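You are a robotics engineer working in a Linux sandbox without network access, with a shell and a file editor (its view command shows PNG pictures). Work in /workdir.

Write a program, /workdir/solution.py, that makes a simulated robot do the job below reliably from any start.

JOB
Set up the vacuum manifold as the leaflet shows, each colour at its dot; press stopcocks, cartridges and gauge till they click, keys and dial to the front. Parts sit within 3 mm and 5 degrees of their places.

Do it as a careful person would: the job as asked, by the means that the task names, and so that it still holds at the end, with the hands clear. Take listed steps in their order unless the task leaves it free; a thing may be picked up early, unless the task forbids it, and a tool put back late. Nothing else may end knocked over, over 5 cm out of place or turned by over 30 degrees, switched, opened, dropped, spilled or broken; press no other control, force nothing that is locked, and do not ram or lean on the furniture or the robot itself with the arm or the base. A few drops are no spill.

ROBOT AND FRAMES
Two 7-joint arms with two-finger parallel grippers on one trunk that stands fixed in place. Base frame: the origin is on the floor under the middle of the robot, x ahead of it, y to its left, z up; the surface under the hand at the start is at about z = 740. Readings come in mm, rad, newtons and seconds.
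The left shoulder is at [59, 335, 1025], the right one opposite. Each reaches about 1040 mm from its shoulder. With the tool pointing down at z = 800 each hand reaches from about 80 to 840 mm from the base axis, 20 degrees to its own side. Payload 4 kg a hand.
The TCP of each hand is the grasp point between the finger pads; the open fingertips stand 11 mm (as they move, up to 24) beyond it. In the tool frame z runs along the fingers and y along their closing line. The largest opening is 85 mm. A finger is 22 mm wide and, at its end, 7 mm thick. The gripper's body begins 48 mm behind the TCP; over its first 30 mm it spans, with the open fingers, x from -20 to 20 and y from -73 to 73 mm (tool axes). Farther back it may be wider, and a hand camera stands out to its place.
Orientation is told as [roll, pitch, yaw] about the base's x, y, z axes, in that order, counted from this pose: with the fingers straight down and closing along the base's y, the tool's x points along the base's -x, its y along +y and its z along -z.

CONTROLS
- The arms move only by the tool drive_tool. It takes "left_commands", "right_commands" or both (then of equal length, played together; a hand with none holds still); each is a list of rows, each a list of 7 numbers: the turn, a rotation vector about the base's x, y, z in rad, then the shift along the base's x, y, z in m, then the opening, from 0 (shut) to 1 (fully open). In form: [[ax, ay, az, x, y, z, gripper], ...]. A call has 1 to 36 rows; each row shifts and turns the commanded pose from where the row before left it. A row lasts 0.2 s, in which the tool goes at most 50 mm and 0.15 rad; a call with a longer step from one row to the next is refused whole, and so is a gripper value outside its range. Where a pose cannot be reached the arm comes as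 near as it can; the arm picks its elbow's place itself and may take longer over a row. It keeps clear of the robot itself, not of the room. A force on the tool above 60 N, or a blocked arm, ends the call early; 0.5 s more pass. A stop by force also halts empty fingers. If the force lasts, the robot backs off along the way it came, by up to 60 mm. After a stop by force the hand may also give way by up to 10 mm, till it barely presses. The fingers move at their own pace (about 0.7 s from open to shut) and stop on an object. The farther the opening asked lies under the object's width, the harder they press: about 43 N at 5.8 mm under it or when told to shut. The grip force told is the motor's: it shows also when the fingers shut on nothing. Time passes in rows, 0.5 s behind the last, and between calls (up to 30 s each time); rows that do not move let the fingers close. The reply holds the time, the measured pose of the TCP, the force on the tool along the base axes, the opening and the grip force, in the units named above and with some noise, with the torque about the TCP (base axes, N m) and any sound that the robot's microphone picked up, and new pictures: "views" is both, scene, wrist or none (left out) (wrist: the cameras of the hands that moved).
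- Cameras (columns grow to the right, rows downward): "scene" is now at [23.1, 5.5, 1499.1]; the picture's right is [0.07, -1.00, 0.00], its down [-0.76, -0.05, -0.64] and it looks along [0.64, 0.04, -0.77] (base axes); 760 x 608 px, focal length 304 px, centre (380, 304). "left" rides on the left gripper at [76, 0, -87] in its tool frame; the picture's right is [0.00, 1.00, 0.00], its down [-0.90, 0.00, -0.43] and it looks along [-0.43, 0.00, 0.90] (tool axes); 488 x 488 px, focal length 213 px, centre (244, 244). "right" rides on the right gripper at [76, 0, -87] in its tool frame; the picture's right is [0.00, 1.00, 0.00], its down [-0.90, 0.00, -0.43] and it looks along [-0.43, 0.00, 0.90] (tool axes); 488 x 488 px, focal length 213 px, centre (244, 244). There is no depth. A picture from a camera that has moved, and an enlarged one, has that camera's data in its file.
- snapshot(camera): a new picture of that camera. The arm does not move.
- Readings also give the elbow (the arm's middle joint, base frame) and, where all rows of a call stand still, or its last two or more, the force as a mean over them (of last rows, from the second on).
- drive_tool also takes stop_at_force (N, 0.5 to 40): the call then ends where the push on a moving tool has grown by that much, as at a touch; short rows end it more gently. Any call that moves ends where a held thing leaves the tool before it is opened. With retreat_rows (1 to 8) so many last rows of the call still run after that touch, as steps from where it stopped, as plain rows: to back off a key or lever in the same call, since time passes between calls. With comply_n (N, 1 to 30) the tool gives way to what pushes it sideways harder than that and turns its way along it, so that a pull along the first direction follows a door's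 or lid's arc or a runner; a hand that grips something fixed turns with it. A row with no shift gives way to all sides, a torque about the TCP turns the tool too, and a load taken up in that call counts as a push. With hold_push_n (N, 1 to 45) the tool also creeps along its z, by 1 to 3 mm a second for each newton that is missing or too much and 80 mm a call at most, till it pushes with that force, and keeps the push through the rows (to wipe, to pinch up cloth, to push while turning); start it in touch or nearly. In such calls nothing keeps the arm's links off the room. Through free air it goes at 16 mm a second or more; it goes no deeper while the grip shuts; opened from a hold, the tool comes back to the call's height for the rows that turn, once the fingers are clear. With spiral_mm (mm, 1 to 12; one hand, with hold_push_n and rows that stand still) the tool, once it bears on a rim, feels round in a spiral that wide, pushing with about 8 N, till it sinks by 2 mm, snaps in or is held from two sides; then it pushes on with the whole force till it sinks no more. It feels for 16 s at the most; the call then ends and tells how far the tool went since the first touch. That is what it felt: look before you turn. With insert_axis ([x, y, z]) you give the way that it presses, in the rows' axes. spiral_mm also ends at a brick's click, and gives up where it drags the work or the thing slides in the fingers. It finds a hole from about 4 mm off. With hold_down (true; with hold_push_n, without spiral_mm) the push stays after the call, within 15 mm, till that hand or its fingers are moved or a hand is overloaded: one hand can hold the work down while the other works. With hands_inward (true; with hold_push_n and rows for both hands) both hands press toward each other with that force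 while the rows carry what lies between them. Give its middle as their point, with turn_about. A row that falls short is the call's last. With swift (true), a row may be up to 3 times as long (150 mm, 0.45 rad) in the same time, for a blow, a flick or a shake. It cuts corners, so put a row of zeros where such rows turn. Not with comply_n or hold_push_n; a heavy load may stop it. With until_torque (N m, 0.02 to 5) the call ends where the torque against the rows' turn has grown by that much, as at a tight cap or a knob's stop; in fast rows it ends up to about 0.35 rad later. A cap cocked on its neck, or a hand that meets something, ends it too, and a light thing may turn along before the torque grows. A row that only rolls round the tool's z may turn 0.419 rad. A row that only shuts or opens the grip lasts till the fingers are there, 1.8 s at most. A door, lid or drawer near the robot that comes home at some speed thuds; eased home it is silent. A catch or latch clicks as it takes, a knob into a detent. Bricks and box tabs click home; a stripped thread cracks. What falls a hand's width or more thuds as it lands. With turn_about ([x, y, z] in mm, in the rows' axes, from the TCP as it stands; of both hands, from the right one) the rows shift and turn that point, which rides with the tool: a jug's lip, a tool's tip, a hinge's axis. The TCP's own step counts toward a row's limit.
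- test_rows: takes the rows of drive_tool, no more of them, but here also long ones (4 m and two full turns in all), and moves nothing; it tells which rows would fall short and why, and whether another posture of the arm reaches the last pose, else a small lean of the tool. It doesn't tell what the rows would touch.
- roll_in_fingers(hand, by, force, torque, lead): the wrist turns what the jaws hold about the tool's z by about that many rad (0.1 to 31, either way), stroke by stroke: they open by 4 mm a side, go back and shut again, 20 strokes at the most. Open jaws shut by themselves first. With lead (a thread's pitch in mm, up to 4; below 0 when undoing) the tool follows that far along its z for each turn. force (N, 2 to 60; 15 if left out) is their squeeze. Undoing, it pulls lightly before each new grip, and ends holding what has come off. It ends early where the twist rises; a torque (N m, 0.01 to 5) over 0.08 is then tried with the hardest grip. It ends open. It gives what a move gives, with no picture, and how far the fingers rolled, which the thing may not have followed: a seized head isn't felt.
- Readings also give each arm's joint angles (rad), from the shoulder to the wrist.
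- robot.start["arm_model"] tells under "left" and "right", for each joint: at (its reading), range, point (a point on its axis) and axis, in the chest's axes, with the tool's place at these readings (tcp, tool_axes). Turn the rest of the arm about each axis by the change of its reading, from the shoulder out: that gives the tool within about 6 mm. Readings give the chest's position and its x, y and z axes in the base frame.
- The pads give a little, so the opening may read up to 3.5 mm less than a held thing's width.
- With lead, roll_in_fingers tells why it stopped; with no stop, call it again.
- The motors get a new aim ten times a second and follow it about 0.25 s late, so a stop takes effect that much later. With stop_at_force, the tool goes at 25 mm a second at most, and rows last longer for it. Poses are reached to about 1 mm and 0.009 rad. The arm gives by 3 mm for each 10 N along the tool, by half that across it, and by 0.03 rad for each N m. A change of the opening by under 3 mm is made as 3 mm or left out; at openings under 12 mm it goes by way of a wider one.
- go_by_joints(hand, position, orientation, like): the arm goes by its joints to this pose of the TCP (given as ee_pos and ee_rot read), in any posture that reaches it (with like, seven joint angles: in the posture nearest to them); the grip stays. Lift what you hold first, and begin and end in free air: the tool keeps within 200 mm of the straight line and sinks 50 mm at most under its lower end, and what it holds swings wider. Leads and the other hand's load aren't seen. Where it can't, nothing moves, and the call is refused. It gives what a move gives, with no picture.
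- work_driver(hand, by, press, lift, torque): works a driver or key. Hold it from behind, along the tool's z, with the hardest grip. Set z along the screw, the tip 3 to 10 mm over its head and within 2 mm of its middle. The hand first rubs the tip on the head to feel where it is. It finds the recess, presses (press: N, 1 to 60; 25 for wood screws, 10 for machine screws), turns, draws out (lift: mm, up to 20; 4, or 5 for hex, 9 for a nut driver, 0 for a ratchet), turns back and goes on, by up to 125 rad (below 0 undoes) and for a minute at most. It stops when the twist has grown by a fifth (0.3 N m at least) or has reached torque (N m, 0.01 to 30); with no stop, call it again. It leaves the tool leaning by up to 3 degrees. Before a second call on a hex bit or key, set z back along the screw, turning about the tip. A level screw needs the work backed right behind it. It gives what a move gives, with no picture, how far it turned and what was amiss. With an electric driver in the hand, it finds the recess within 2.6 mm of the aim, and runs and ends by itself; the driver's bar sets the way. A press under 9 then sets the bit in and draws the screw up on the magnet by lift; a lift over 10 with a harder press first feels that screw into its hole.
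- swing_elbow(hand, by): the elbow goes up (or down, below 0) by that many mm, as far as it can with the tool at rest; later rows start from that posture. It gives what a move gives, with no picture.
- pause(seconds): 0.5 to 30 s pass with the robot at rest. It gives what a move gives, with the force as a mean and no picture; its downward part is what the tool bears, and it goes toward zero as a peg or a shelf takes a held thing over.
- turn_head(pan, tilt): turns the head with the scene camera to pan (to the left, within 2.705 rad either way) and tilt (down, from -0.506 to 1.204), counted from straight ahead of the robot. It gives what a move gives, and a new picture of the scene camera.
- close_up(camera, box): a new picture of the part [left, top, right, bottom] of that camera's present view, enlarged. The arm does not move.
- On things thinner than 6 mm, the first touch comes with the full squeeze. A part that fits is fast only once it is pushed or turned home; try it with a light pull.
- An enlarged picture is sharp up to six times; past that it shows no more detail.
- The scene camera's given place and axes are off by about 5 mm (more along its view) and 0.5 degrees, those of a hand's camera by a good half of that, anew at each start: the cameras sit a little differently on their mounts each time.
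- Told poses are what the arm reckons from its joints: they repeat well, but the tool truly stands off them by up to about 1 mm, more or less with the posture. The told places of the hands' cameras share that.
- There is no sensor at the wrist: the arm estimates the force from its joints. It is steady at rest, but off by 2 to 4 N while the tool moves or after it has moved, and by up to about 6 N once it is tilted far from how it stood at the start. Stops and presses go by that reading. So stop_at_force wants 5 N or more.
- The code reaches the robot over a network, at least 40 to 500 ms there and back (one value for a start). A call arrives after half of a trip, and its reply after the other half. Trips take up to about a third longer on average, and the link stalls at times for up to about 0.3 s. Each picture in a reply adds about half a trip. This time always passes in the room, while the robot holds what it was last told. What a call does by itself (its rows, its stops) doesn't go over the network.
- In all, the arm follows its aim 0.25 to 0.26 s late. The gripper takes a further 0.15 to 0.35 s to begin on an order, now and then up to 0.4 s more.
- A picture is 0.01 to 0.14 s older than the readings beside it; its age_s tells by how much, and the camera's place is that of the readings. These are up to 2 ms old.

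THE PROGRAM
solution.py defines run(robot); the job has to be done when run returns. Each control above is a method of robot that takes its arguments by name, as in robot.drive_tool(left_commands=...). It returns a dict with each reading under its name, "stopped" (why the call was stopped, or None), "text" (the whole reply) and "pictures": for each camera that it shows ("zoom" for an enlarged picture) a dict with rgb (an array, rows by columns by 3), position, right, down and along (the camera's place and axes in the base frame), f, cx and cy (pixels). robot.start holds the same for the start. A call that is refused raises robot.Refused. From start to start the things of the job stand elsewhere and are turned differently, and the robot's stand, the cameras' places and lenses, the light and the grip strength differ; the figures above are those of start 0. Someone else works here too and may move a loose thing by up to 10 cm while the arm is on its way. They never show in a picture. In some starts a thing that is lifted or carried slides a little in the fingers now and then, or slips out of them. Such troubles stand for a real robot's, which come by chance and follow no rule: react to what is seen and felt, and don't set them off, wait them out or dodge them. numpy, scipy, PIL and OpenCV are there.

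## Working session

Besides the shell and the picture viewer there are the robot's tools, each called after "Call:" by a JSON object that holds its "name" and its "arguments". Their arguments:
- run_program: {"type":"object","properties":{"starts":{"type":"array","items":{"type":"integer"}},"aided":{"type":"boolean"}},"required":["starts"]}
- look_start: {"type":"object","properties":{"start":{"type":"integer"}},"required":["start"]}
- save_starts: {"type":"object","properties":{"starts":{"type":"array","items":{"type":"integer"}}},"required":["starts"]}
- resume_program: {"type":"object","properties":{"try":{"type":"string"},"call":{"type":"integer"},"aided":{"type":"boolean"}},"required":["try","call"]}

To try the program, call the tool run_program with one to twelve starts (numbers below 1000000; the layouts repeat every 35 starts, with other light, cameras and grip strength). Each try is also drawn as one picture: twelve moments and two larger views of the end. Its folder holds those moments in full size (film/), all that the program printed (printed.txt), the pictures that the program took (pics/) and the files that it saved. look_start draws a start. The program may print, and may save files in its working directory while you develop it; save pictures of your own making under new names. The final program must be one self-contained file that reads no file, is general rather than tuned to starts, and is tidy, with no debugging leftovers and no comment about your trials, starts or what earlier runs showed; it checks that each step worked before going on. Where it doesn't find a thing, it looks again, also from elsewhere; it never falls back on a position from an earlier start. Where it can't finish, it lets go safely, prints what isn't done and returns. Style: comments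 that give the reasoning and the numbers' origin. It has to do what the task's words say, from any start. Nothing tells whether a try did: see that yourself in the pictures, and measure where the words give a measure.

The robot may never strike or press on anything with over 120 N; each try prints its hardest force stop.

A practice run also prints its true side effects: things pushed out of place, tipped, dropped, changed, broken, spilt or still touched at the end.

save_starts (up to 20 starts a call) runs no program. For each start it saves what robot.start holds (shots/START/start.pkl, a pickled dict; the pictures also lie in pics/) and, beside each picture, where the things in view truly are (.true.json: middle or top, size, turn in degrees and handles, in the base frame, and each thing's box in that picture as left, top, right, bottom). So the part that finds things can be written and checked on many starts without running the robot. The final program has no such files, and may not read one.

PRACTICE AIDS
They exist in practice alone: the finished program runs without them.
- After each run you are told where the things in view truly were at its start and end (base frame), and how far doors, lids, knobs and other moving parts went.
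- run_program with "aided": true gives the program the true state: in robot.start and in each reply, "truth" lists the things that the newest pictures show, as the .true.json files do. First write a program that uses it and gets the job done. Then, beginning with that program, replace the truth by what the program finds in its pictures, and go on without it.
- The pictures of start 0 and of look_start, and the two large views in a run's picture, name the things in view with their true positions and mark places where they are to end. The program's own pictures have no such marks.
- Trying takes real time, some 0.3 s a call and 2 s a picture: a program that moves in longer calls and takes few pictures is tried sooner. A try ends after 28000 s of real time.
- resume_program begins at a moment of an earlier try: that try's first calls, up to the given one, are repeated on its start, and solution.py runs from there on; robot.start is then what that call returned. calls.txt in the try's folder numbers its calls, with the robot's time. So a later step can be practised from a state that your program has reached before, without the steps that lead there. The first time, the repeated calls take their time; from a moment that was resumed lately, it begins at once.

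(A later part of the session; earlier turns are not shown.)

View /tmp/m.png

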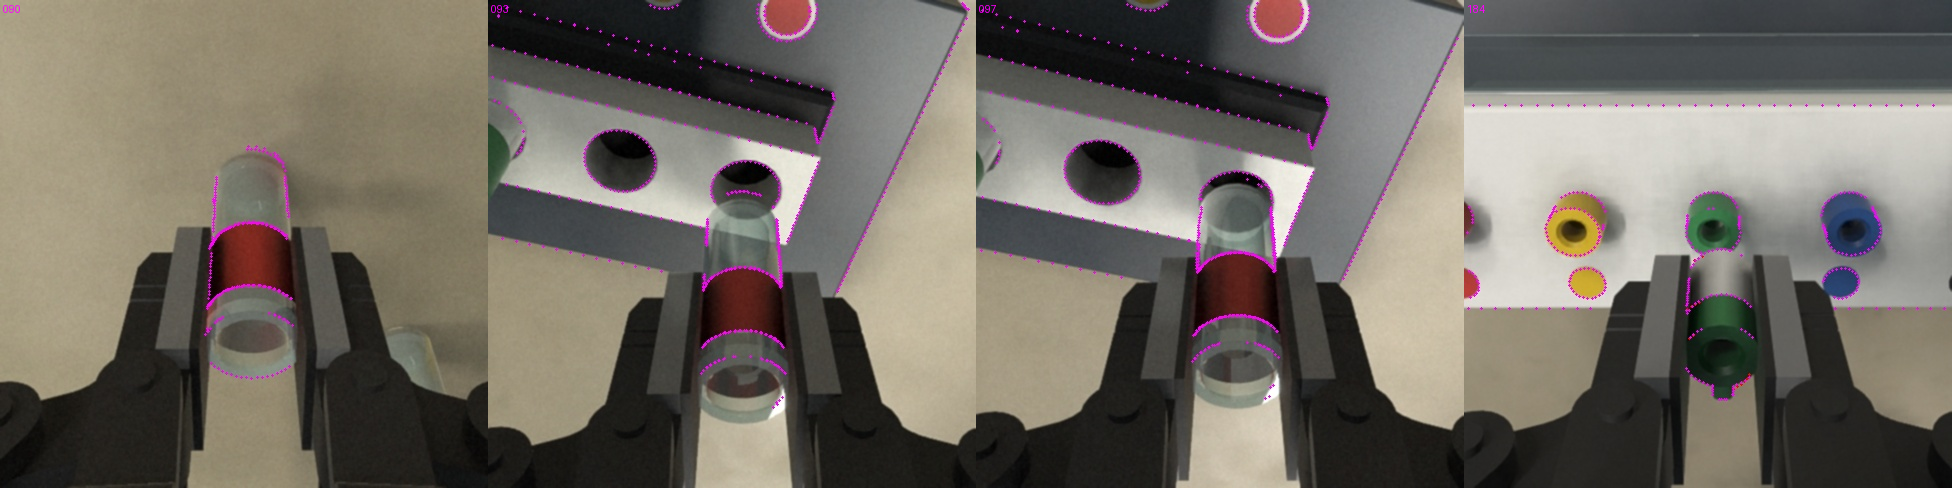

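```bash
cd /workdir && wc -l src/*.py dev/* && cat dev/build.sh && cat src/a_geometry.py src/b_models.py
```

```text
   219 src/a_geometry.py
   168 src/b_models.py
   306 src/c_vision.py
   180 src/d_plan.py
   172 src/e_hand.py
   292 src/f_room.py
   310 src/g_job.py
     3 dev/at.sh
    48 dev/base0.py
    28 dev/base1.py
    29 dev/bench.py
     3 dev/build.sh
    16 dev/data.py
    84 dev/debug.py
    25 dev/dimfit.py
    63 dev/dims.py
    33 dev/dims2.py
   111 dev/eng0.py
    15 dev/gaugepos.py
    20 dev/layouts.py
     3 dev/lg.sh
    29 dev/lib.py
    18 dev/meas.py
    16 dev/mont.py
     8 dev/ov.py
    15 dev/presses.py
    39 dev/rackdims.py
    15 dev/slides.py
    10 dev/sub.py
    12 dev/t1.py
    42 dev/t2.py
    26 dev/t3.py
    14 dev/t4.py
    26 dev/tplan.py
  2398 total
#!/bin/bash
# usage: build.sh [extra files appended]
cd /workdir; cat src/*.py "$@" > solution.py; python3 -m py_compile solution.py && wc -l solution.py; rm -rf __pycache__
import itertools
from collections import namedtuple
from functools import lru_cache

import cv2
import numpy as np
from scipy.optimize import linear_sum_assignment
from scipy.spatial.transform import Rotation

# ------------------------------------------------------------------ geometry
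# Lengths are in mm; a pose is a 4 x 4 matrix, or a stack of them.

X, Y, Z = np.eye(3)
rad = np.radians


def pose(shift=(0, 0, 0), turn=(0, 0, 0)):
    """The pose with this origin and this rotation vector."""
    shift, turn = np.broadcast_arrays(np.asarray(shift, float), np.asarray(turn, float))
    out = np.zeros(shift.shape[:-1] + (4, 4))
    rotation = Rotation.from_rotvec(turn.reshape(-1, 3).copy()).as_matrix()
    out[..., :3, :3] = rotation.reshape(shift.shape + (3,))
    out[..., :3, 3] = shift
    out[..., 3, 3] = 1
    return out


def spin(angle, axis=Z):
    return pose(turn=np.multiply.outer(angle, axis))


def origin(at):
    return at[..., :3, 3]


def rotvec(at):
    return Rotation.from_matrix(at[..., :3, :3]).as_rotvec()


def heading(at):
    return np.arctan2(at[..., 1, 0], at[..., 0, 0])


def attitude(at):
    """The pose's rotation alone."""
    return pose(-origin(at)) @ at


def tilt(at):
    return np.arccos(np.clip(at[..., 2, 2], -1, 1))


def carry(at, points):
    return np.asarray(points, float) @ at[..., :3, :3].swapaxes(-1, -2) + (
        origin(at) if at.ndim == 2 else origin(at)[..., None, :])


def raised(at, height):
    return pose(np.multiply.outer(height, Z)) @ at


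def norm(v):
    return np.linalg.norm(v, axis=-1)


def unit(v):
    return v / np.maximum(norm(v), 1e-12)[..., None]


def dot(a, b):
    return (a * b).sum(-1)


def wrapped(angle):
    return (angle + np.pi) % (2 * np.pi) - np.pi


def circle(count):
    return np.arange(count) * 2 * np.pi / count


inv = np.linalg.inv

# Paints as they look on a level surface once the table is balanced to its own value.
PAINTS = {
    'table': (150, 140, 115), 'red': (180, 45, 40), 'yellow': (195, 155, 25),
    'green': (50, 125, 70), 'blue': (45, 80, 150), 'black': (38, 38, 38),
    'white': (205, 203, 195), 'slate': (62, 66, 72), 'grey': (120, 132, 130),
    'glass': (120, 142, 146), 'frost': (135, 138, 128), 'brass': (150, 110, 25),
    'hole': (70, 70, 68), 'hand': (45, 44, 42), 'any': (128, 128, 128)}
PAINT = {name: i for i, name in enumerate(PAINTS)}
RGB = np.array(list(PAINTS.values()), float)


class Shape:
    """A union of boxes and cylinders (along their own z), each with a paint."""

    def __init__(self, at, half, round_, paint):
        self.at, self.half, self.round, self.paint = at, half, round_, paint

    def __add__(self, other):
        return Shape(*(np.concatenate(pair) for pair in zip(self.fields(), other.fields())))

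    def __getitem__(self, which):
        return Shape(*(field[which] for field in self.fields()))

    def fields(self):
        return self.at, self.half, self.round, self.paint

    def moved(self, by):
        return Shape(by @ self.at, self.half, self.round, self.paint)

    def corners(self):
        """For each solid 32 points whose hull it fills."""
        a = np.arange(0.5, 32) * np.pi / 8
        drum = np.c_[np.cos(a), np.sin(a), np.repeat((-1, 1), 16)]
        unit_solids = np.where(self.round[:, None, None], drum, np.sign(drum))
        return carry(self.at, unit_solids * self.half[:, None])

    def distance(self, points):
        """Signed distance of each solid (rows) from each point (columns)."""
        q = abs((points - origin(self.at)[:, None]) @ self.at[:, :3, :3])
        radial = np.hypot(q[self.round, :, 0], q[self.round, :, 1])
        q[self.round, :, 0], q[self.round, :, 1] = radial, -np.inf
        q -= self.half[:, None]
        return norm(np.maximum(q, 0)) + np.minimum(q.max(-1), 0)

    def cast(self, eye, rays):
        """Depth, paint and expected colour of what each ray meets first."""
        axes = self.at[:, :3, :3]
        start = (eye - origin(self.at))[:, None] @ axes
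        way = rays @ axes + 1e-12
        a, b = (-self.half[:, None] - start) / way, (self.half[:, None] - start) / way
        enter, leave = np.minimum(a, b), np.maximum(a, b)
        s, w = start[self.round, :, :2], way[self.round, :, :2]
        middle = -dot(s, w) / dot(w, w)
        chord = middle ** 2 - (dot(s, s) - self.half[self.round, :1] ** 2) / dot(w, w)
        root = np.sqrt(np.maximum(chord, 0))
        enter[self.round, :, :2] = np.where(chord > 0, middle - root, np.inf)[..., None]
        leave[self.round, :, :2] = (middle + root)[..., None]
        depth = enter.max(-1)
        depth[(depth > leave.min(-1)) | (depth < 0)] = np.inf
        glass = self.paint == PAINT['glass']
        opaque = np.where(glass[:, None], np.inf, depth)
        ray, first = np.arange(len(rays)), opaque.argmin(0)
        hit = np.isfinite(opaque[first, ray])
        face = enter[first, ray].argmax(-1)
        # The light comes from above: upright faces are about 30 % darker.
        level = abs(axes[first, 2, face]) * (~self.round[first] | (face == 2))
        colour = np.where(hit[:, None], RGB[self.paint[first]] * (0.7 + 0.3 * level)[:, None],
                          RGB[PAINT['table']])
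        # Each pane lets about two thirds of what is behind it through.
        panes = (depth[glass] < opaque[first, ray]).sum(0)
        colour += (1 - 0.67 ** panes)[:, None] * (RGB[PAINT['glass']] - colour)
        paint = np.where(hit, self.paint[first], np.where(panes, PAINT['glass'], PAINT['table']))
        return np.where(hit, opaque[first, ray], depth.min(0)), paint, colour

    def outline(self, eye, step):
        """Points about `step` apart on all edges and silhouettes, their directions, and the
        radius with which the surface curves away from each."""
        points, ways, curves = [], [], []
        for at, half, round_, _ in zip(*self.fields()):
            lines = []
            if round_:
                count = int(np.clip(2 * np.pi * half[0] / step, 16, 90))
                a = circle(count)
                for z in (1, -1) if half[2] > 0.3 else (1,):
                    points.append(carry(at, np.c_[np.cos(a), np.sin(a), z + 0 * a] * half))
                    ways.append(np.c_[-np.sin(a), np.cos(a), 0 * a] @ at[:3, :3].T)
                    curves += [0] * count
                ex, ey, _ = (eye - origin(at)) @ at[:3, :3]
                wide = np.arccos(min(1, half[0] / max(np.hypot(ex, ey), 1e-9)))
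                for a in np.arctan2(ey, ex) + np.array([wide, -wide]):
                    lines.append((np.array([np.cos(a), np.sin(a), 0]), 2))
            else:
                for axis, a, b in itertools.product(range(3), (1, -1), (1, -1)):
                    lines.append((np.roll([0, a, b], axis), axis))
            for middle, axis in lines:
                count = int(min(2 * half[axis] / step, 60))
                along = np.linspace(-1, 1, 2 * count + 1)[1::2] * max(half[axis] - 1, 0)
                points.append(carry(at, middle * half + np.outer(along, np.eye(3)[axis])))
                ways.append(np.tile(at[:3, axis], (count, 1)))
                curves += [half[0] * round_] * count
        return np.vstack(points), np.vstack(ways), np.array(curves)

    def skin(self, step):
        """Points about `step` apart all over the surface."""
        points = []
        for at, half, round_, _ in zip(*self.fields()):
            ticks = [np.linspace(-1, 1, int(np.ceil(2 * h / step)) + 1) for h in half]
            q = np.stack(np.meshgrid(*ticks), -1).reshape(-1, 3)
            q = q[abs(q).max(1) == 1]
            if round_:
                q[:, :2] = unit(q[:, :2]) * abs(q[:, :2]).max(1, keepdims=True)
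            points.append(carry(at, q * half))
        return np.vstack(points)


def box(xs, ys, zs, paint, round_=False):
    span = np.array([xs, ys, zs], float)
    return Shape(pose(span.mean(1))[None], np.ptp(span, axis=1)[None] / 2,
                 np.array([round_]), np.array([PAINT[paint]]))


def rod(radius, zs, paint, x=0, y=0):
    return box((x - radius, x + radius), (y - radius, y + radius), zs, paint, round_=True)


def disc(radius, z, paint, x=0, y=0):
    return rod(radius, (z - 0.1, z + 0.05), paint, x, y)


def both(half):
    return -half, half


def union(shapes):
    return sum(shapes, box((0, 0), (0, 0), (0, 0), 'any')[:0])


# -------------------------------------------------------------------- things
# All sizes were measured on the parts. Each part has its origin under its middle (or at its
# tip), z up, and its front (dots, key, dial) toward -y.

TABLE_Z = 740
COLOURS = ('red', 'yellow', 'green', 'blue', 'black')     # the leaflet's order, from the left
STATION = {colour: -88.2 + 34 * i for i, colour in enumerate(COLOURS)}
GAUGE_STATION = 90
RACK_TOP = 15.5
SLOTS = {'stopcock': -100.2 + 42 * np.arange(5), 'gauge': [111.8],
         'cartridge': -84.0 + 42 * np.arange(5)}
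# How far a part goes into its seat: the height at which a miss stops it.
ENTRY = {'vial': 18, 'chamber': 7, 'plate': 5, 'stopcock': 7, 'gauge': 8.5, 'cartridge': 7}
PUSH_FITS = ('stopcock', 'gauge', 'cartridge')
ROUND = ('vial', 'cartridge')
LEAFLET_LEAN = rad(25)


def base_shape():
    shapes = [box(both(135), both(55), (0, 14), 'slate'),
              box(both(107.5), both(23.5), (14, 21), 'black'),
              box((-104.3, 66), both(15), (21, 39), 'white'),
              box((135, 155), (16, 24), (3, 11), 'any')]
    for colour, x in STATION.items():
        shapes += [disc(9.2, 39, 'hole', x), disc(7.9, 14.3, 'white', x, -42),
                   disc(6, 14.4, colour, x, -42)]
    return union(shapes)


def chamber_shape():
    # The rim shows about three times as strongly as a wall, so it counts as two more panes.
    return union(wall for zs in ((0, 70), (69.8, 70), (69.8, 70)) for side in (1, -1) for wall in (
        box(both(113), (24 * side, 29 * side), zs, 'glass'),
        box((108 * side, 113 * side), both(24), zs, 'glass')))


def plate_shape():
    shapes = [box(both(113), both(29), (5, 17), 'white'), box(both(107), both(23), (0, 5), 'any'),
              rod(8.6, (17, 28), 'brass', GAUGE_STATION), disc(6, 28, 'any', GAUGE_STATION)]
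    for colour, x in STATION.items():
        shapes += [rod(6.5, (17, 26), colour, x), disc(4.5, 26, 'any', x),
                   disc(4.8, 17.2, colour, x, -20.6)]
    return union(shapes)


def vial_shape(colour):
    # The thick round glass scatters what is behind it, so it looks frosted.
    return union([rod(9, (0, 27.9), 'frost'), rod(9.1, (27.9, 45.7), colour), rod(9, (45.7, 52), 'frost')])


def stopcock_shape(colour):
    return union([rod(2.9, (0, 7), 'any'), rod(6.8, (7, 23), 'white'),
                  rod(6.8, (23, 31.9), colour), disc(4.5, 31.9, 'any'),
                  box(both(2), (-16.7, -9.9), (9.3, 24.8), colour),
                  box(both(2), (-9.9, -6), (13.2, 19.8), 'any')])


def cartridge_shape(colour):
    return union([rod(2.9, (0, 7), 'any'), rod(7.5, (7, 22), 'white'), rod(7.5, (22, 36), 'frost'),
                  rod(7.8, (36, 52), colour), rod(7.5, (52, 59), 'frost'),
                  rod(10.5, (59, 62), colour), disc(6, 62, 'frost')])


def gauge_shape():
    facing_front = pose((0, 0, 43.6), (np.pi / 2, 0, 0))
    case = rod(22, both(8), 'black') + disc(20, 8, 'white')
    return union([rod(4.8, (0, 8.5), 'any'), rod(8.2, (8.5, 16.5), 'brass'),
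                  rod(3.7, (16.5, 22), 'any'), case.moved(facing_front)])


def rack_shape(length):
    return box(both(length / 2), both(24.6), (0, RACK_TOP), 'grey')


def leaflet_shape():
    # An A3 board that leans back; only its white margin is of one colour.
    margin = [box(both(211), (0, 3), (0, 10), 'white')] + [
        box((202 * side, 211 * side), (0, 3), (10, 120), 'white') for side in (1, -1)]
    print_ = box(both(202), (0, 3), (10, 120), 'any') + box(both(211), (0, 3), (120, 298), 'any')
    return union(margin + [print_]).moved(spin(-LEAFLET_LEAN, X))


def finger_reach(width):
    """How far the fingertips stand beyond the TCP: they swing on 57.5 mm links."""
    return np.sqrt(57.5 ** 2 - (width / 2 - 5.5) ** 2) - 33


def fingers_shape(width):
    tip, gap = finger_reach(width), width / 2
    return union(part for side in (1, -1) for part in (
        box(both(11), (side * gap, side * (gap + 7.5)), (tip - 38, tip), 'hand'),
        box(both(7), (side * (gap + 7.5), side * (gap + 14)), (tip - 45, tip - 6.5), 'hand')))


def wrist_shape(width):
    """The hand behind the fingers: knuckles, links, body, plug, camera, wrist."""
    tip, gap = finger_reach(width), width / 2
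    knuckles = [box(both(19.5), (side * gap, side * (gap + 34)), (-60, tip - 40), 'hand')
                for side in (1, -1)]
    return union(knuckles + [
        box(both(20), both(73), (-90, tip - 62), 'hand'), rod(38, (-130, -78), 'hand'),
        box((-56, -30), both(22), (-128, -79), 'hand'), box((62, 102), both(17), (-122, -92), 'hand'),
        box((0, 100), both(46), (-190, -130), 'hand'), rod(47, (-350, -130), 'hand')])


class Thing:
    """Something in the room. While it is not `found`, `at` is where it was last."""

    def __init__(self, kind, shape, colour=None, at=None):
        self.kind, self.shape, self.colour = kind, shape, colour
        self.name = f'{colour} {kind}' if colour else kind
        self.found, self.at = at is not None, np.eye(4) if at is None else at
        self.host = None        # what it stands in, if it is not loose
        self.home = None        # the rack's slot that it came from

    @property
    def known(self):
        return self.found and (self.host is None or self.host.known)

    @property
    def placed(self):
        return self.shape.moved(self.at)

    @property
    def middle(self):
        corners = self.shape.corners().reshape(-1, 3)
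        return carry(self.at, (corners.min(0) + corners.max(0)) / 2)

    @property
    def size(self):
        return np.ptp(self.shape.corners().reshape(-1, 3), axis=0).max()

    @property
    def height(self):
        return self.shape.corners()[..., 2].max()

    @property
    def root(self):
        return self.host.root if self.host else self

    def rests_on(self, other):
        return self is other or (self.host is not None and self.host.rests_on(other))


class Seat:
    """A place for a part: a pose in a host's frame, or on the table if there is no host.
    `turns` is the number of equally good ways round."""

    def __init__(self, host, local, turns=1, clicks=False):
        self.host, self.local, self.turns, self.clicks = host, local, turns, clicks

    @property
    def at(self):
        return self.host.at @ self.local if self.host else self.local

    @property
    def frame(self):
        """What the seat is measured by: its host, unless that is small or of glass."""
        return self.host.host if self.host and self.host.kind in ('chamber', 'stopcock') else self.host

    @property
    def poses(self):
        return self.at @ spin(circle(self.turns))

    def nearest(self, at):
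        """The way round that is closest to this pose."""
        return min(self.poses, key=lambda goal: norm(rotvec(inv(goal) @ at)))
```

```bash
cd /workdir && cat src/c_vision.py
```

```text
# -------------------------------------------------------------------- vision
# Things are first found by their colours (search), then measured by their edges (fit).

def evidence_table():
    """How much a pixel's label speaks for (+1) or against (-1) the paint expected there."""
    table = 2 * np.eye(len(PAINT)) - 1
    for paint, label, worth in (
            ('brass', 'yellow', 1), ('blue', 'slate', -0.5), ('frost', 'glass', 1),
            ('frost', 'grey', 0.5), ('frost', 'white', 0), ('frost', 'table', -0.5),
            ('glass', 'grey', 0.5), ('glass', 'white', 0), ('white', 'glass', 0.5),
            ('white', 'grey', 0.2), ('grey', 'glass', 0.5), ('grey', 'slate', 0.5),
            ('black', 'slate', 0.7), ('black', 'grey', -0.5), ('slate', 'black', 0.7),
            ('slate', 'grey', 0.4), ('slate', 'glass', 0), ('hand', 'black', 1),
            ('hand', 'slate', 1), ('hole', 'black', 1), ('hole', 'slate', 1)):
        table[PAINT[paint], PAINT[label]] = worth
    table[PAINT['any']] = table[:, PAINT['any']] = 0
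    return table.astype(np.float32)


EVIDENCE = evidence_table()


def classify(rgb):
    """Labels each pixel. Ratios of channels are used, since shade leaves them alone."""
    r, g, b = np.moveaxis(np.log(cv2.GaussianBlur(rgb, (0, 0), 0.8) + 8), -1, 0)
    redder, bluer = r - g, b - g
    hue = np.degrees(np.arctan2(bluer + 0.04, redder))
    vivid = np.hypot(redder, bluer + 0.04) > 0.33      # the table has 0.16, the paints 0.7 up
    cool = bluer - redder + 0.25                       # table 0, glass 0.1, racks 0.25, blue 0.7 up
    light = np.exp(g) - 8
    rules = (('red', vivid & (abs(hue) < 45)), ('yellow', vivid & (abs(hue + 80) <= 35)),
             ('green', vivid & (abs(hue + 150) < 35)), ('blue', (cool > 0.58) & (hue > 90)),
             ('table', (cool < 0.055) & (light > 50)), ('black', light < 50),
             ('slate', light < 88), ('white', light > 168), ('glass', cool < 0.18))
    return np.select([rule for _, rule in rules], [PAINT[name] for name, _ in rules],
                     PAINT['grey']).astype(np.uint8)


class Camera:
    """What is known of a camera beyond its told place: its mount's error and colour cast."""

    def __init__(self, shift, turn):
        self.doubt = np.diag([shift] * 3 + [rad(turn)] * 3)
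        self.mount = np.eye(4)
        self.gain = np.ones(3)


class View:
    """One picture. `blind` is the part of the robot that may stand in it."""

    def __init__(self, picture, camera, blind):
        self.camera, self.blind = camera, blind
        self.raw = cv2.GaussianBlur(np.asarray(picture['rgb'], np.float32), (0, 0), 0.8)
        self.size = np.array(self.raw.shape[1::-1])
        axes = np.array([picture['right'], picture['down'], picture['along']]).T
        self.told = pose(picture['position'], Rotation.from_matrix(axes).as_rotvec())
        self.focal = float(picture['f'])
        self.centre = np.array([picture['cx'], picture['cy']], float) - 0.5
        self.rgb = self.labels = None

    @property
    def at(self):
        return self.told @ self.camera.mount

    def pixel(self, points):
        q = (points - origin(self.at)) @ self.at[:3, :3]
        return self.centre + self.focal * q[..., :2] / np.maximum(q[..., 2:], 1)

    def rays(self, pixels):
        q = (pixels - self.centre) / self.focal
        return unit(np.concatenate([q, np.ones_like(q[..., :1])], -1)) @ self.at[:3, :3].T

    def on_level(self, pixels, z):
        rays = self.rays(pixels)
        return origin(self.at) + rays * (z - self.at[2, 3]) / np.minimum(rays[..., 2:], -1e-3)

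    def inside(self, pixels):
        return ((pixels > 3) & (pixels < self.size - 4)).all(-1)

    def shows(self, thing):
        """Whether the thing is in the picture. A vial seen along its axis is all but invisible."""
        slant = np.arccos(abs(unit(thing.middle - origin(self.at)) @ thing.at[:3, 2]))
        return self.inside(self.pixel(thing.middle)) and (thing.kind != 'vial' or slant > rad(18))

    def scale(self, point):
        """Pixels per mm at this point."""
        return self.focal / max((point - origin(self.at)) @ self.at[:3, 2], 1)

    def within(self, shape, low, high):
        """The solids that may show between these two pixels."""
        q = self.pixel(shape.corners())
        return shape[((q.max(1) > low) & (q.min(1) < high)).all(-1)]

    def balance(self, scene):
        """Takes out exposure and colour cast, by the table and the white things in view."""
        q = np.stack(np.meshgrid(*np.linspace(4, self.size - 5, 36).T), -1).reshape(-1, 2)
        _, paint, expected = (scene + self.blind).cast(origin(self.at), self.rays(q))
        seen = self.raw[q[:, 1].astype(int), q[:, 0].astype(int)] + 1
        table = (paint == PAINT['table']) & in_work_area(self.on_level(q, TABLE_Z))
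        white = (paint == PAINT['white']) & (expected[:, 1] > 190)
        for known in (table, table | white):
            if known.sum() > 100:
                self.camera.gain = np.median(expected[known] / seen[known], 0)
                break
        self.rgb = self.raw * self.camera.gain.astype(np.float32)
        self.labels = classify(self.rgb)
        return self

    def unexplained(self, known):
        """The labels, with all wiped that the known solids account for."""
        labels = np.pad(self.labels[1:-1, 1:-1], 1, constant_values=PAINT['any'])
        known = self.within(known + self.blind, 0, self.size)
        for paint in np.unique(known.paint):
            cover = np.zeros_like(labels)
            for corners in known[known.paint == paint].corners():
                if ((corners - origin(self.at)) @ self.at[:3, 2]).min() > 5:
                    hull = cv2.convexHull(self.pixel(corners).astype(np.int32))
                    cv2.fillConvexPoly(cover, hull, 1)
            cover = cv2.dilate(cover, np.ones((5, 5), np.uint8)) > 0
            if paint != PAINT['hand']:
                cover &= (EVIDENCE[paint] > 0)[labels]
            labels[cover] = PAINT['any']
        return labels


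WORK_AREA = np.array([(300, -450), (960, 680)])     # the part of the table the hands can serve


def in_work_area(points):
    return ((points[..., :2] > WORK_AREA[0]) & (points[..., :2] < WORK_AREA[1])).all(-1)


def template(view, thing, at):
    """Points on what shows of the thing and on the table round it, with their paints.
    Each paint has the same say; but a part's own colour has as much as all the others, and a
    big thing's small colour marks share one."""
    shape, eye = thing.shape.moved(at), origin(view.at)
    rng = np.random.default_rng(0)
    solid = np.arange(900) % len(shape.half)
    spread = shape.half[solid] + 6 * (rng.random((900, 1)) < 0.35)
    aims = carry(shape.at[solid], (rng.uniform(-1, 1, (900, 3)) * spread)[:, None])[:, 0]
    rays = unit(aims - eye)
    depth, paint, _ = shape.cast(eye, rays)
    depth = np.where(np.isfinite(depth), depth, (TABLE_Z - eye[2]) / np.minimum(rays[:, 2], -1e-3))
    mute = [PAINT['any']] + [PAINT['table']] * (thing.host is not None)
    own, marks = PAINT.get(thing.colour), [PAINT[colour] for colour in COLOURS[:4]]
    group = np.where(np.isin(paint, marks) & (paint != own), -1, paint)
    kinds = [p for p in np.unique(group) if (group == p).sum() > 5 and p not in mute]
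    if own in kinds and len(kinds) > 1:
        kinds = [p for other in kinds if other != own for p in (own, other)]
    # The paints take turns, so that the first few points already tell a lot.
    pools = {p: itertools.cycle(np.flatnonzero(group == p)) for p in kinds}
    order = np.array([next(pools[p]) for p in itertools.islice(itertools.cycle(kinds), 140)], int)
    return (eye + rays * depth[:, None])[order] - origin(at), paint[order]


def matches(view, labels, thing, stances, places, slack=0):
    """The best of all stances (poses), each shifted to all places, as (score, pose), best first.
    A score runs from -1 to 1 and is 0 for what is hidden. A paint may show `slack` mm off its
    place. Most places are dropped after a few points."""
    paints = np.unique([*thing.shape.paint, PAINT['table']])
    reach = np.ones((2 * int(slack * view.scale(places.mean(0))) + 1,) * 2, np.uint8)
    worth = np.array([cv2.dilate(EVIDENCE[paint][labels], reach) for paint in paints])
    results = []
    for stance in stances:
        points, paint = template(view, thing, pose(places.mean(0)) @ stance)
        layer = np.searchsorted(paints, paint)
        spots, total = places + origin(stance), np.zeros(len(places))
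        for a, b in ((0, 10), (10, 26), (26, 60), (60, None)):
            keep = np.argsort(-total, kind='stable')[:max(len(total) // 6, 60) if a else None]
            spots, total = spots[keep], total[keep]
            q = np.clip(np.rint(view.pixel(spots[:, None] + points[a:b])), 0, view.size - 1).astype(int)
            total += worth[layer[a:b], q[..., 1], q[..., 0]].sum(1)
        results += zip(total / max(len(points), 1), pose(spots) @ attitude(stance))
    return sorted(results, key=lambda result: -result[0])


def search(view, labels, thing, stances, places, step):
    """The best (score, pose), for places `step` mm apart. The five best matches that differ
    are gone over again more finely."""
    leads = []
    for _, at in matches(view, labels, thing, stances, places, 0.8 * step):
        if len(leads) < 5 and all(norm(origin(at) - origin(lead)) > 15 or
                                  norm(rotvec(at @ inv(lead))) > 0.3 for lead in leads):
            leads.append(at)
    turns = spin(rad(sorted(np.arange(-6, 7, 1.5), key=abs) if thing.size > 100 else [0]))
    return max((matches(view, labels, thing, turns @ attitude(at), grid(origin(at), 2 * step, 1))[0]
                for at in leads), key=lambda result: result[0])


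def likeliest(view, labels, shape, poses):
    """The pose that accounts for the most pixels. Unlike a template, this tells a hidden key
    from one that shows."""
    q = view.pixel(carry(poses, shape.corners().reshape(-1, 3))).reshape(-1, 2)
    q = np.stack(np.meshgrid(*np.linspace(q.min(0), q.max(0), 50).T), -1).reshape(-1, 2)
    q = np.clip(q, 0, view.size - 1).astype(int)
    paints = np.array([shape.moved(at).cast(origin(view.at), view.rays(q))[1] for at in poses])
    worth = EVIDENCE[paints, labels[q[:, 1], q[:, 0]]] * (paints != PAINT['table'])
    return poses[worth.sum(1).argmax()]


def grid(centre, radius, step):
    ticks = np.arange(-(radius // step), radius // step + 1) * step
    offsets = np.stack(np.meshgrid(ticks, ticks, [0.0]), -1).reshape(-1, 3)
    offsets = offsets[np.argsort(norm(offsets), kind='stable')]     # ties go to the middle
    return centre + offsets[norm(offsets) <= radius * 1.05]


def edges(view, thing, others, span):
    """Looks for the thing's edges within `span` pixels of where they are expected.
    Gives the model's points, the normals of the planes through the eye in which they were
    seen, their worth, and the worth of all that were looked for."""
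    eye, shape, scale = origin(view.at), thing.placed, view.scale(origin(thing.at))
    points, ways, curves = shape.outline(eye, 4 / scale)
    q = view.pixel(points)
    points, ways, curves, q = (a[view.inside(q)] for a in (points, ways, curves, q))
    if not len(q):
        return points, points, np.zeros(0), 0
    along = unit(view.pixel(points + 0.01 * ways) - q)
    across = along[:, ::-1] * (-1, 1)
    # An edge counts if nothing hides it and its two sides should differ in colour.
    scene = shape + view.within(others + view.blind, q.min(0) - 2, q.max(0) + 2)
    depth, paint, colour = (np.split(a, 2) for a in scene.cast(
        eye, view.rays(np.vstack([q + 1.5 * across, q - 1.5 * across]))))
    contrast = colour[0] - colour[1]
    bulge = np.sqrt(3 * curves / scale) / np.maximum(norm(np.cross(ways, unit(points - eye))), 0.1)
    use = ((np.minimum(*depth) > norm(points - eye) - 1 - 5 / scale - bulge) & (norm(contrast) > 10)
           & ~np.isin(paint, [PAINT['any'], PAINT['hand']]).any(0))
    # Glass bends and mirrors what is behind it: of such things only a band's edges, and a flat
    # pane's against the table, are quite as modelled.
    plain = (np.isin(paint, PAINT.get(thing.colour)).any(0)
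             | np.isin(paint, [PAINT['table'], PAINT['glass']]).all(0))
    worth = use * np.where(plain | (thing.kind not in ('vial', 'chamber')), 1, 0.15)
    # Points on parallel edges err alike, so each direction counts as 20 readings at the most.
    direction = abs(ways @ thing.at[:3, :3]).argmax(1)
    worth *= 20 / np.maximum(np.bincount(direction, worth, 3), 20)[direction]
    points, q, along, across, contrast, worth = (
        a[use] for a in (points, q, along, across, contrast, worth))
    if not len(q):
        return points, points, worth, 0
    steps = np.arange(-span - 1, span + 2)
    line = q[:, None] + steps[:, None] * across[:, None]
    profile = sum(cv2.remap(view.rgb, (line + k * along[:, None]).astype(np.float32), None,
                            cv2.INTER_LINEAR, borderMode=cv2.BORDER_REPLICATE)
                  for k in (-1.2, 0, 1.2)) / 3
    slope = np.gradient(dot(profile, unit(contrast)[:, None]), axis=1)[:, 1:-1]
    before, here, after = slope[:, :-2], slope[:, 1:-1], slope[:, 2:]
    merit = np.where((here >= before) & (here >= after), np.sqrt(np.maximum(here, 0)), 0)
    pick = np.arange(len(q)), (merit * np.exp(-(steps[2:-2] / span) ** 2 / 0.72)).argmax(1)
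    before, here, after = before[pick], here[pick], after[pick]
    offset = steps[2:-2][pick[1]] + np.clip(
        0.5 * (before - after) / np.minimum(before - 2 * here + after, -1e-6), -0.5, 0.5)
    seen = (merit[pick] > 0) & (here > np.maximum(1, 0.04 * norm(contrast)))
    q = q + offset[:, None] * across
    normals = unit(np.cross(view.rays(q), view.rays(q + along)))
    return points[seen], normals[seen], worth[seen], worth.sum()


def freedom(at, slides, turns, about=None):
    """The small motions open to a thing, as columns in its own frame; each is given in the
    room's axes, as long as it is likely to be."""
    lever = np.zeros(3) if about is None else origin(at) - about
    columns = [(s, np.zeros(3)) for s in slides] + [(np.cross(w, lever), w) for w in turns]
    return (np.array(columns, float) @ at[:3, :3]).reshape(-1, 6).T


def fit(views, loose, others, cameras=(), spans=(10, 6, 4, 3)):
    """Moves the loose things ({thing: freedom}) and the cameras' mounts till the models' edges
    lie on the pictures'. Gives for each thing the share of its edges found within 1.5 pixels."""
    motions = {**loose, **{camera: camera.doubt for camera in cameras}}
    ends = np.cumsum([0] + [m.shape[1] for m in motions.values()])
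    cells = {key: slice(a, b) for key, a, b in zip(motions, ends, ends[1:])}
    starts = {key: key.at if key in loose else key.mount for key in motions}
    state = np.zeros(ends[-1])
    for span in spans:
        sightings = []
        for view, thing in itertools.product(views, loose):
            rest = union([others] + [t.placed for t in loose if t is not thing])
            points, normals, worth, sought = edges(view, thing, rest, span)
            sightings.append((view, thing, carry(inv(thing.at), points),
                              normals @ view.at[:3, :3], worth, sought))
        for _ in range(4):
            # Gauss-Newton with Cauchy weights; a reading is good to a sixth of the span.
            stiffness, pull = np.eye(len(state)), -state
            tally = {thing: np.zeros(2) for thing in loose}
            for view, thing, points, normals, worth, sought in sightings:
                link = inv(view.at) @ thing.at
                seen = carry(link, points)
                normals = normals * (view.focal / np.maximum(seen[:, 2:], 1))
                miss, own = dot(seen, normals), normals @ link[:3, :3]
                slopes = np.zeros((len(miss), len(state)))
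                slopes[:, cells[thing]] = np.c_[own, np.cross(points, own)] @ loose[thing]
                if view.camera in cells:
                    slopes[:, cells[view.camera]] = -np.c_[
                        normals, np.cross(seen, normals)] @ view.camera.doubt
                weight = worth / ((span / 6) ** 2 + miss ** 2)
                stiffness += slopes.T * weight @ slopes
                pull = pull - slopes.T @ (weight * miss)
                tally[thing] += worth[abs(miss) < 1.5].sum(), sought
            state = state + np.linalg.solve(stiffness, pull)
            for key, motion in motions.items():
                moved = starts[key] @ pose(*np.split(motion @ state[cells[key]], 2))
                setattr(key, 'at' if key in loose else 'mount', moved)
    return {thing: found / max(sought, 10) for thing, (found, sought) in tally.items()}
```

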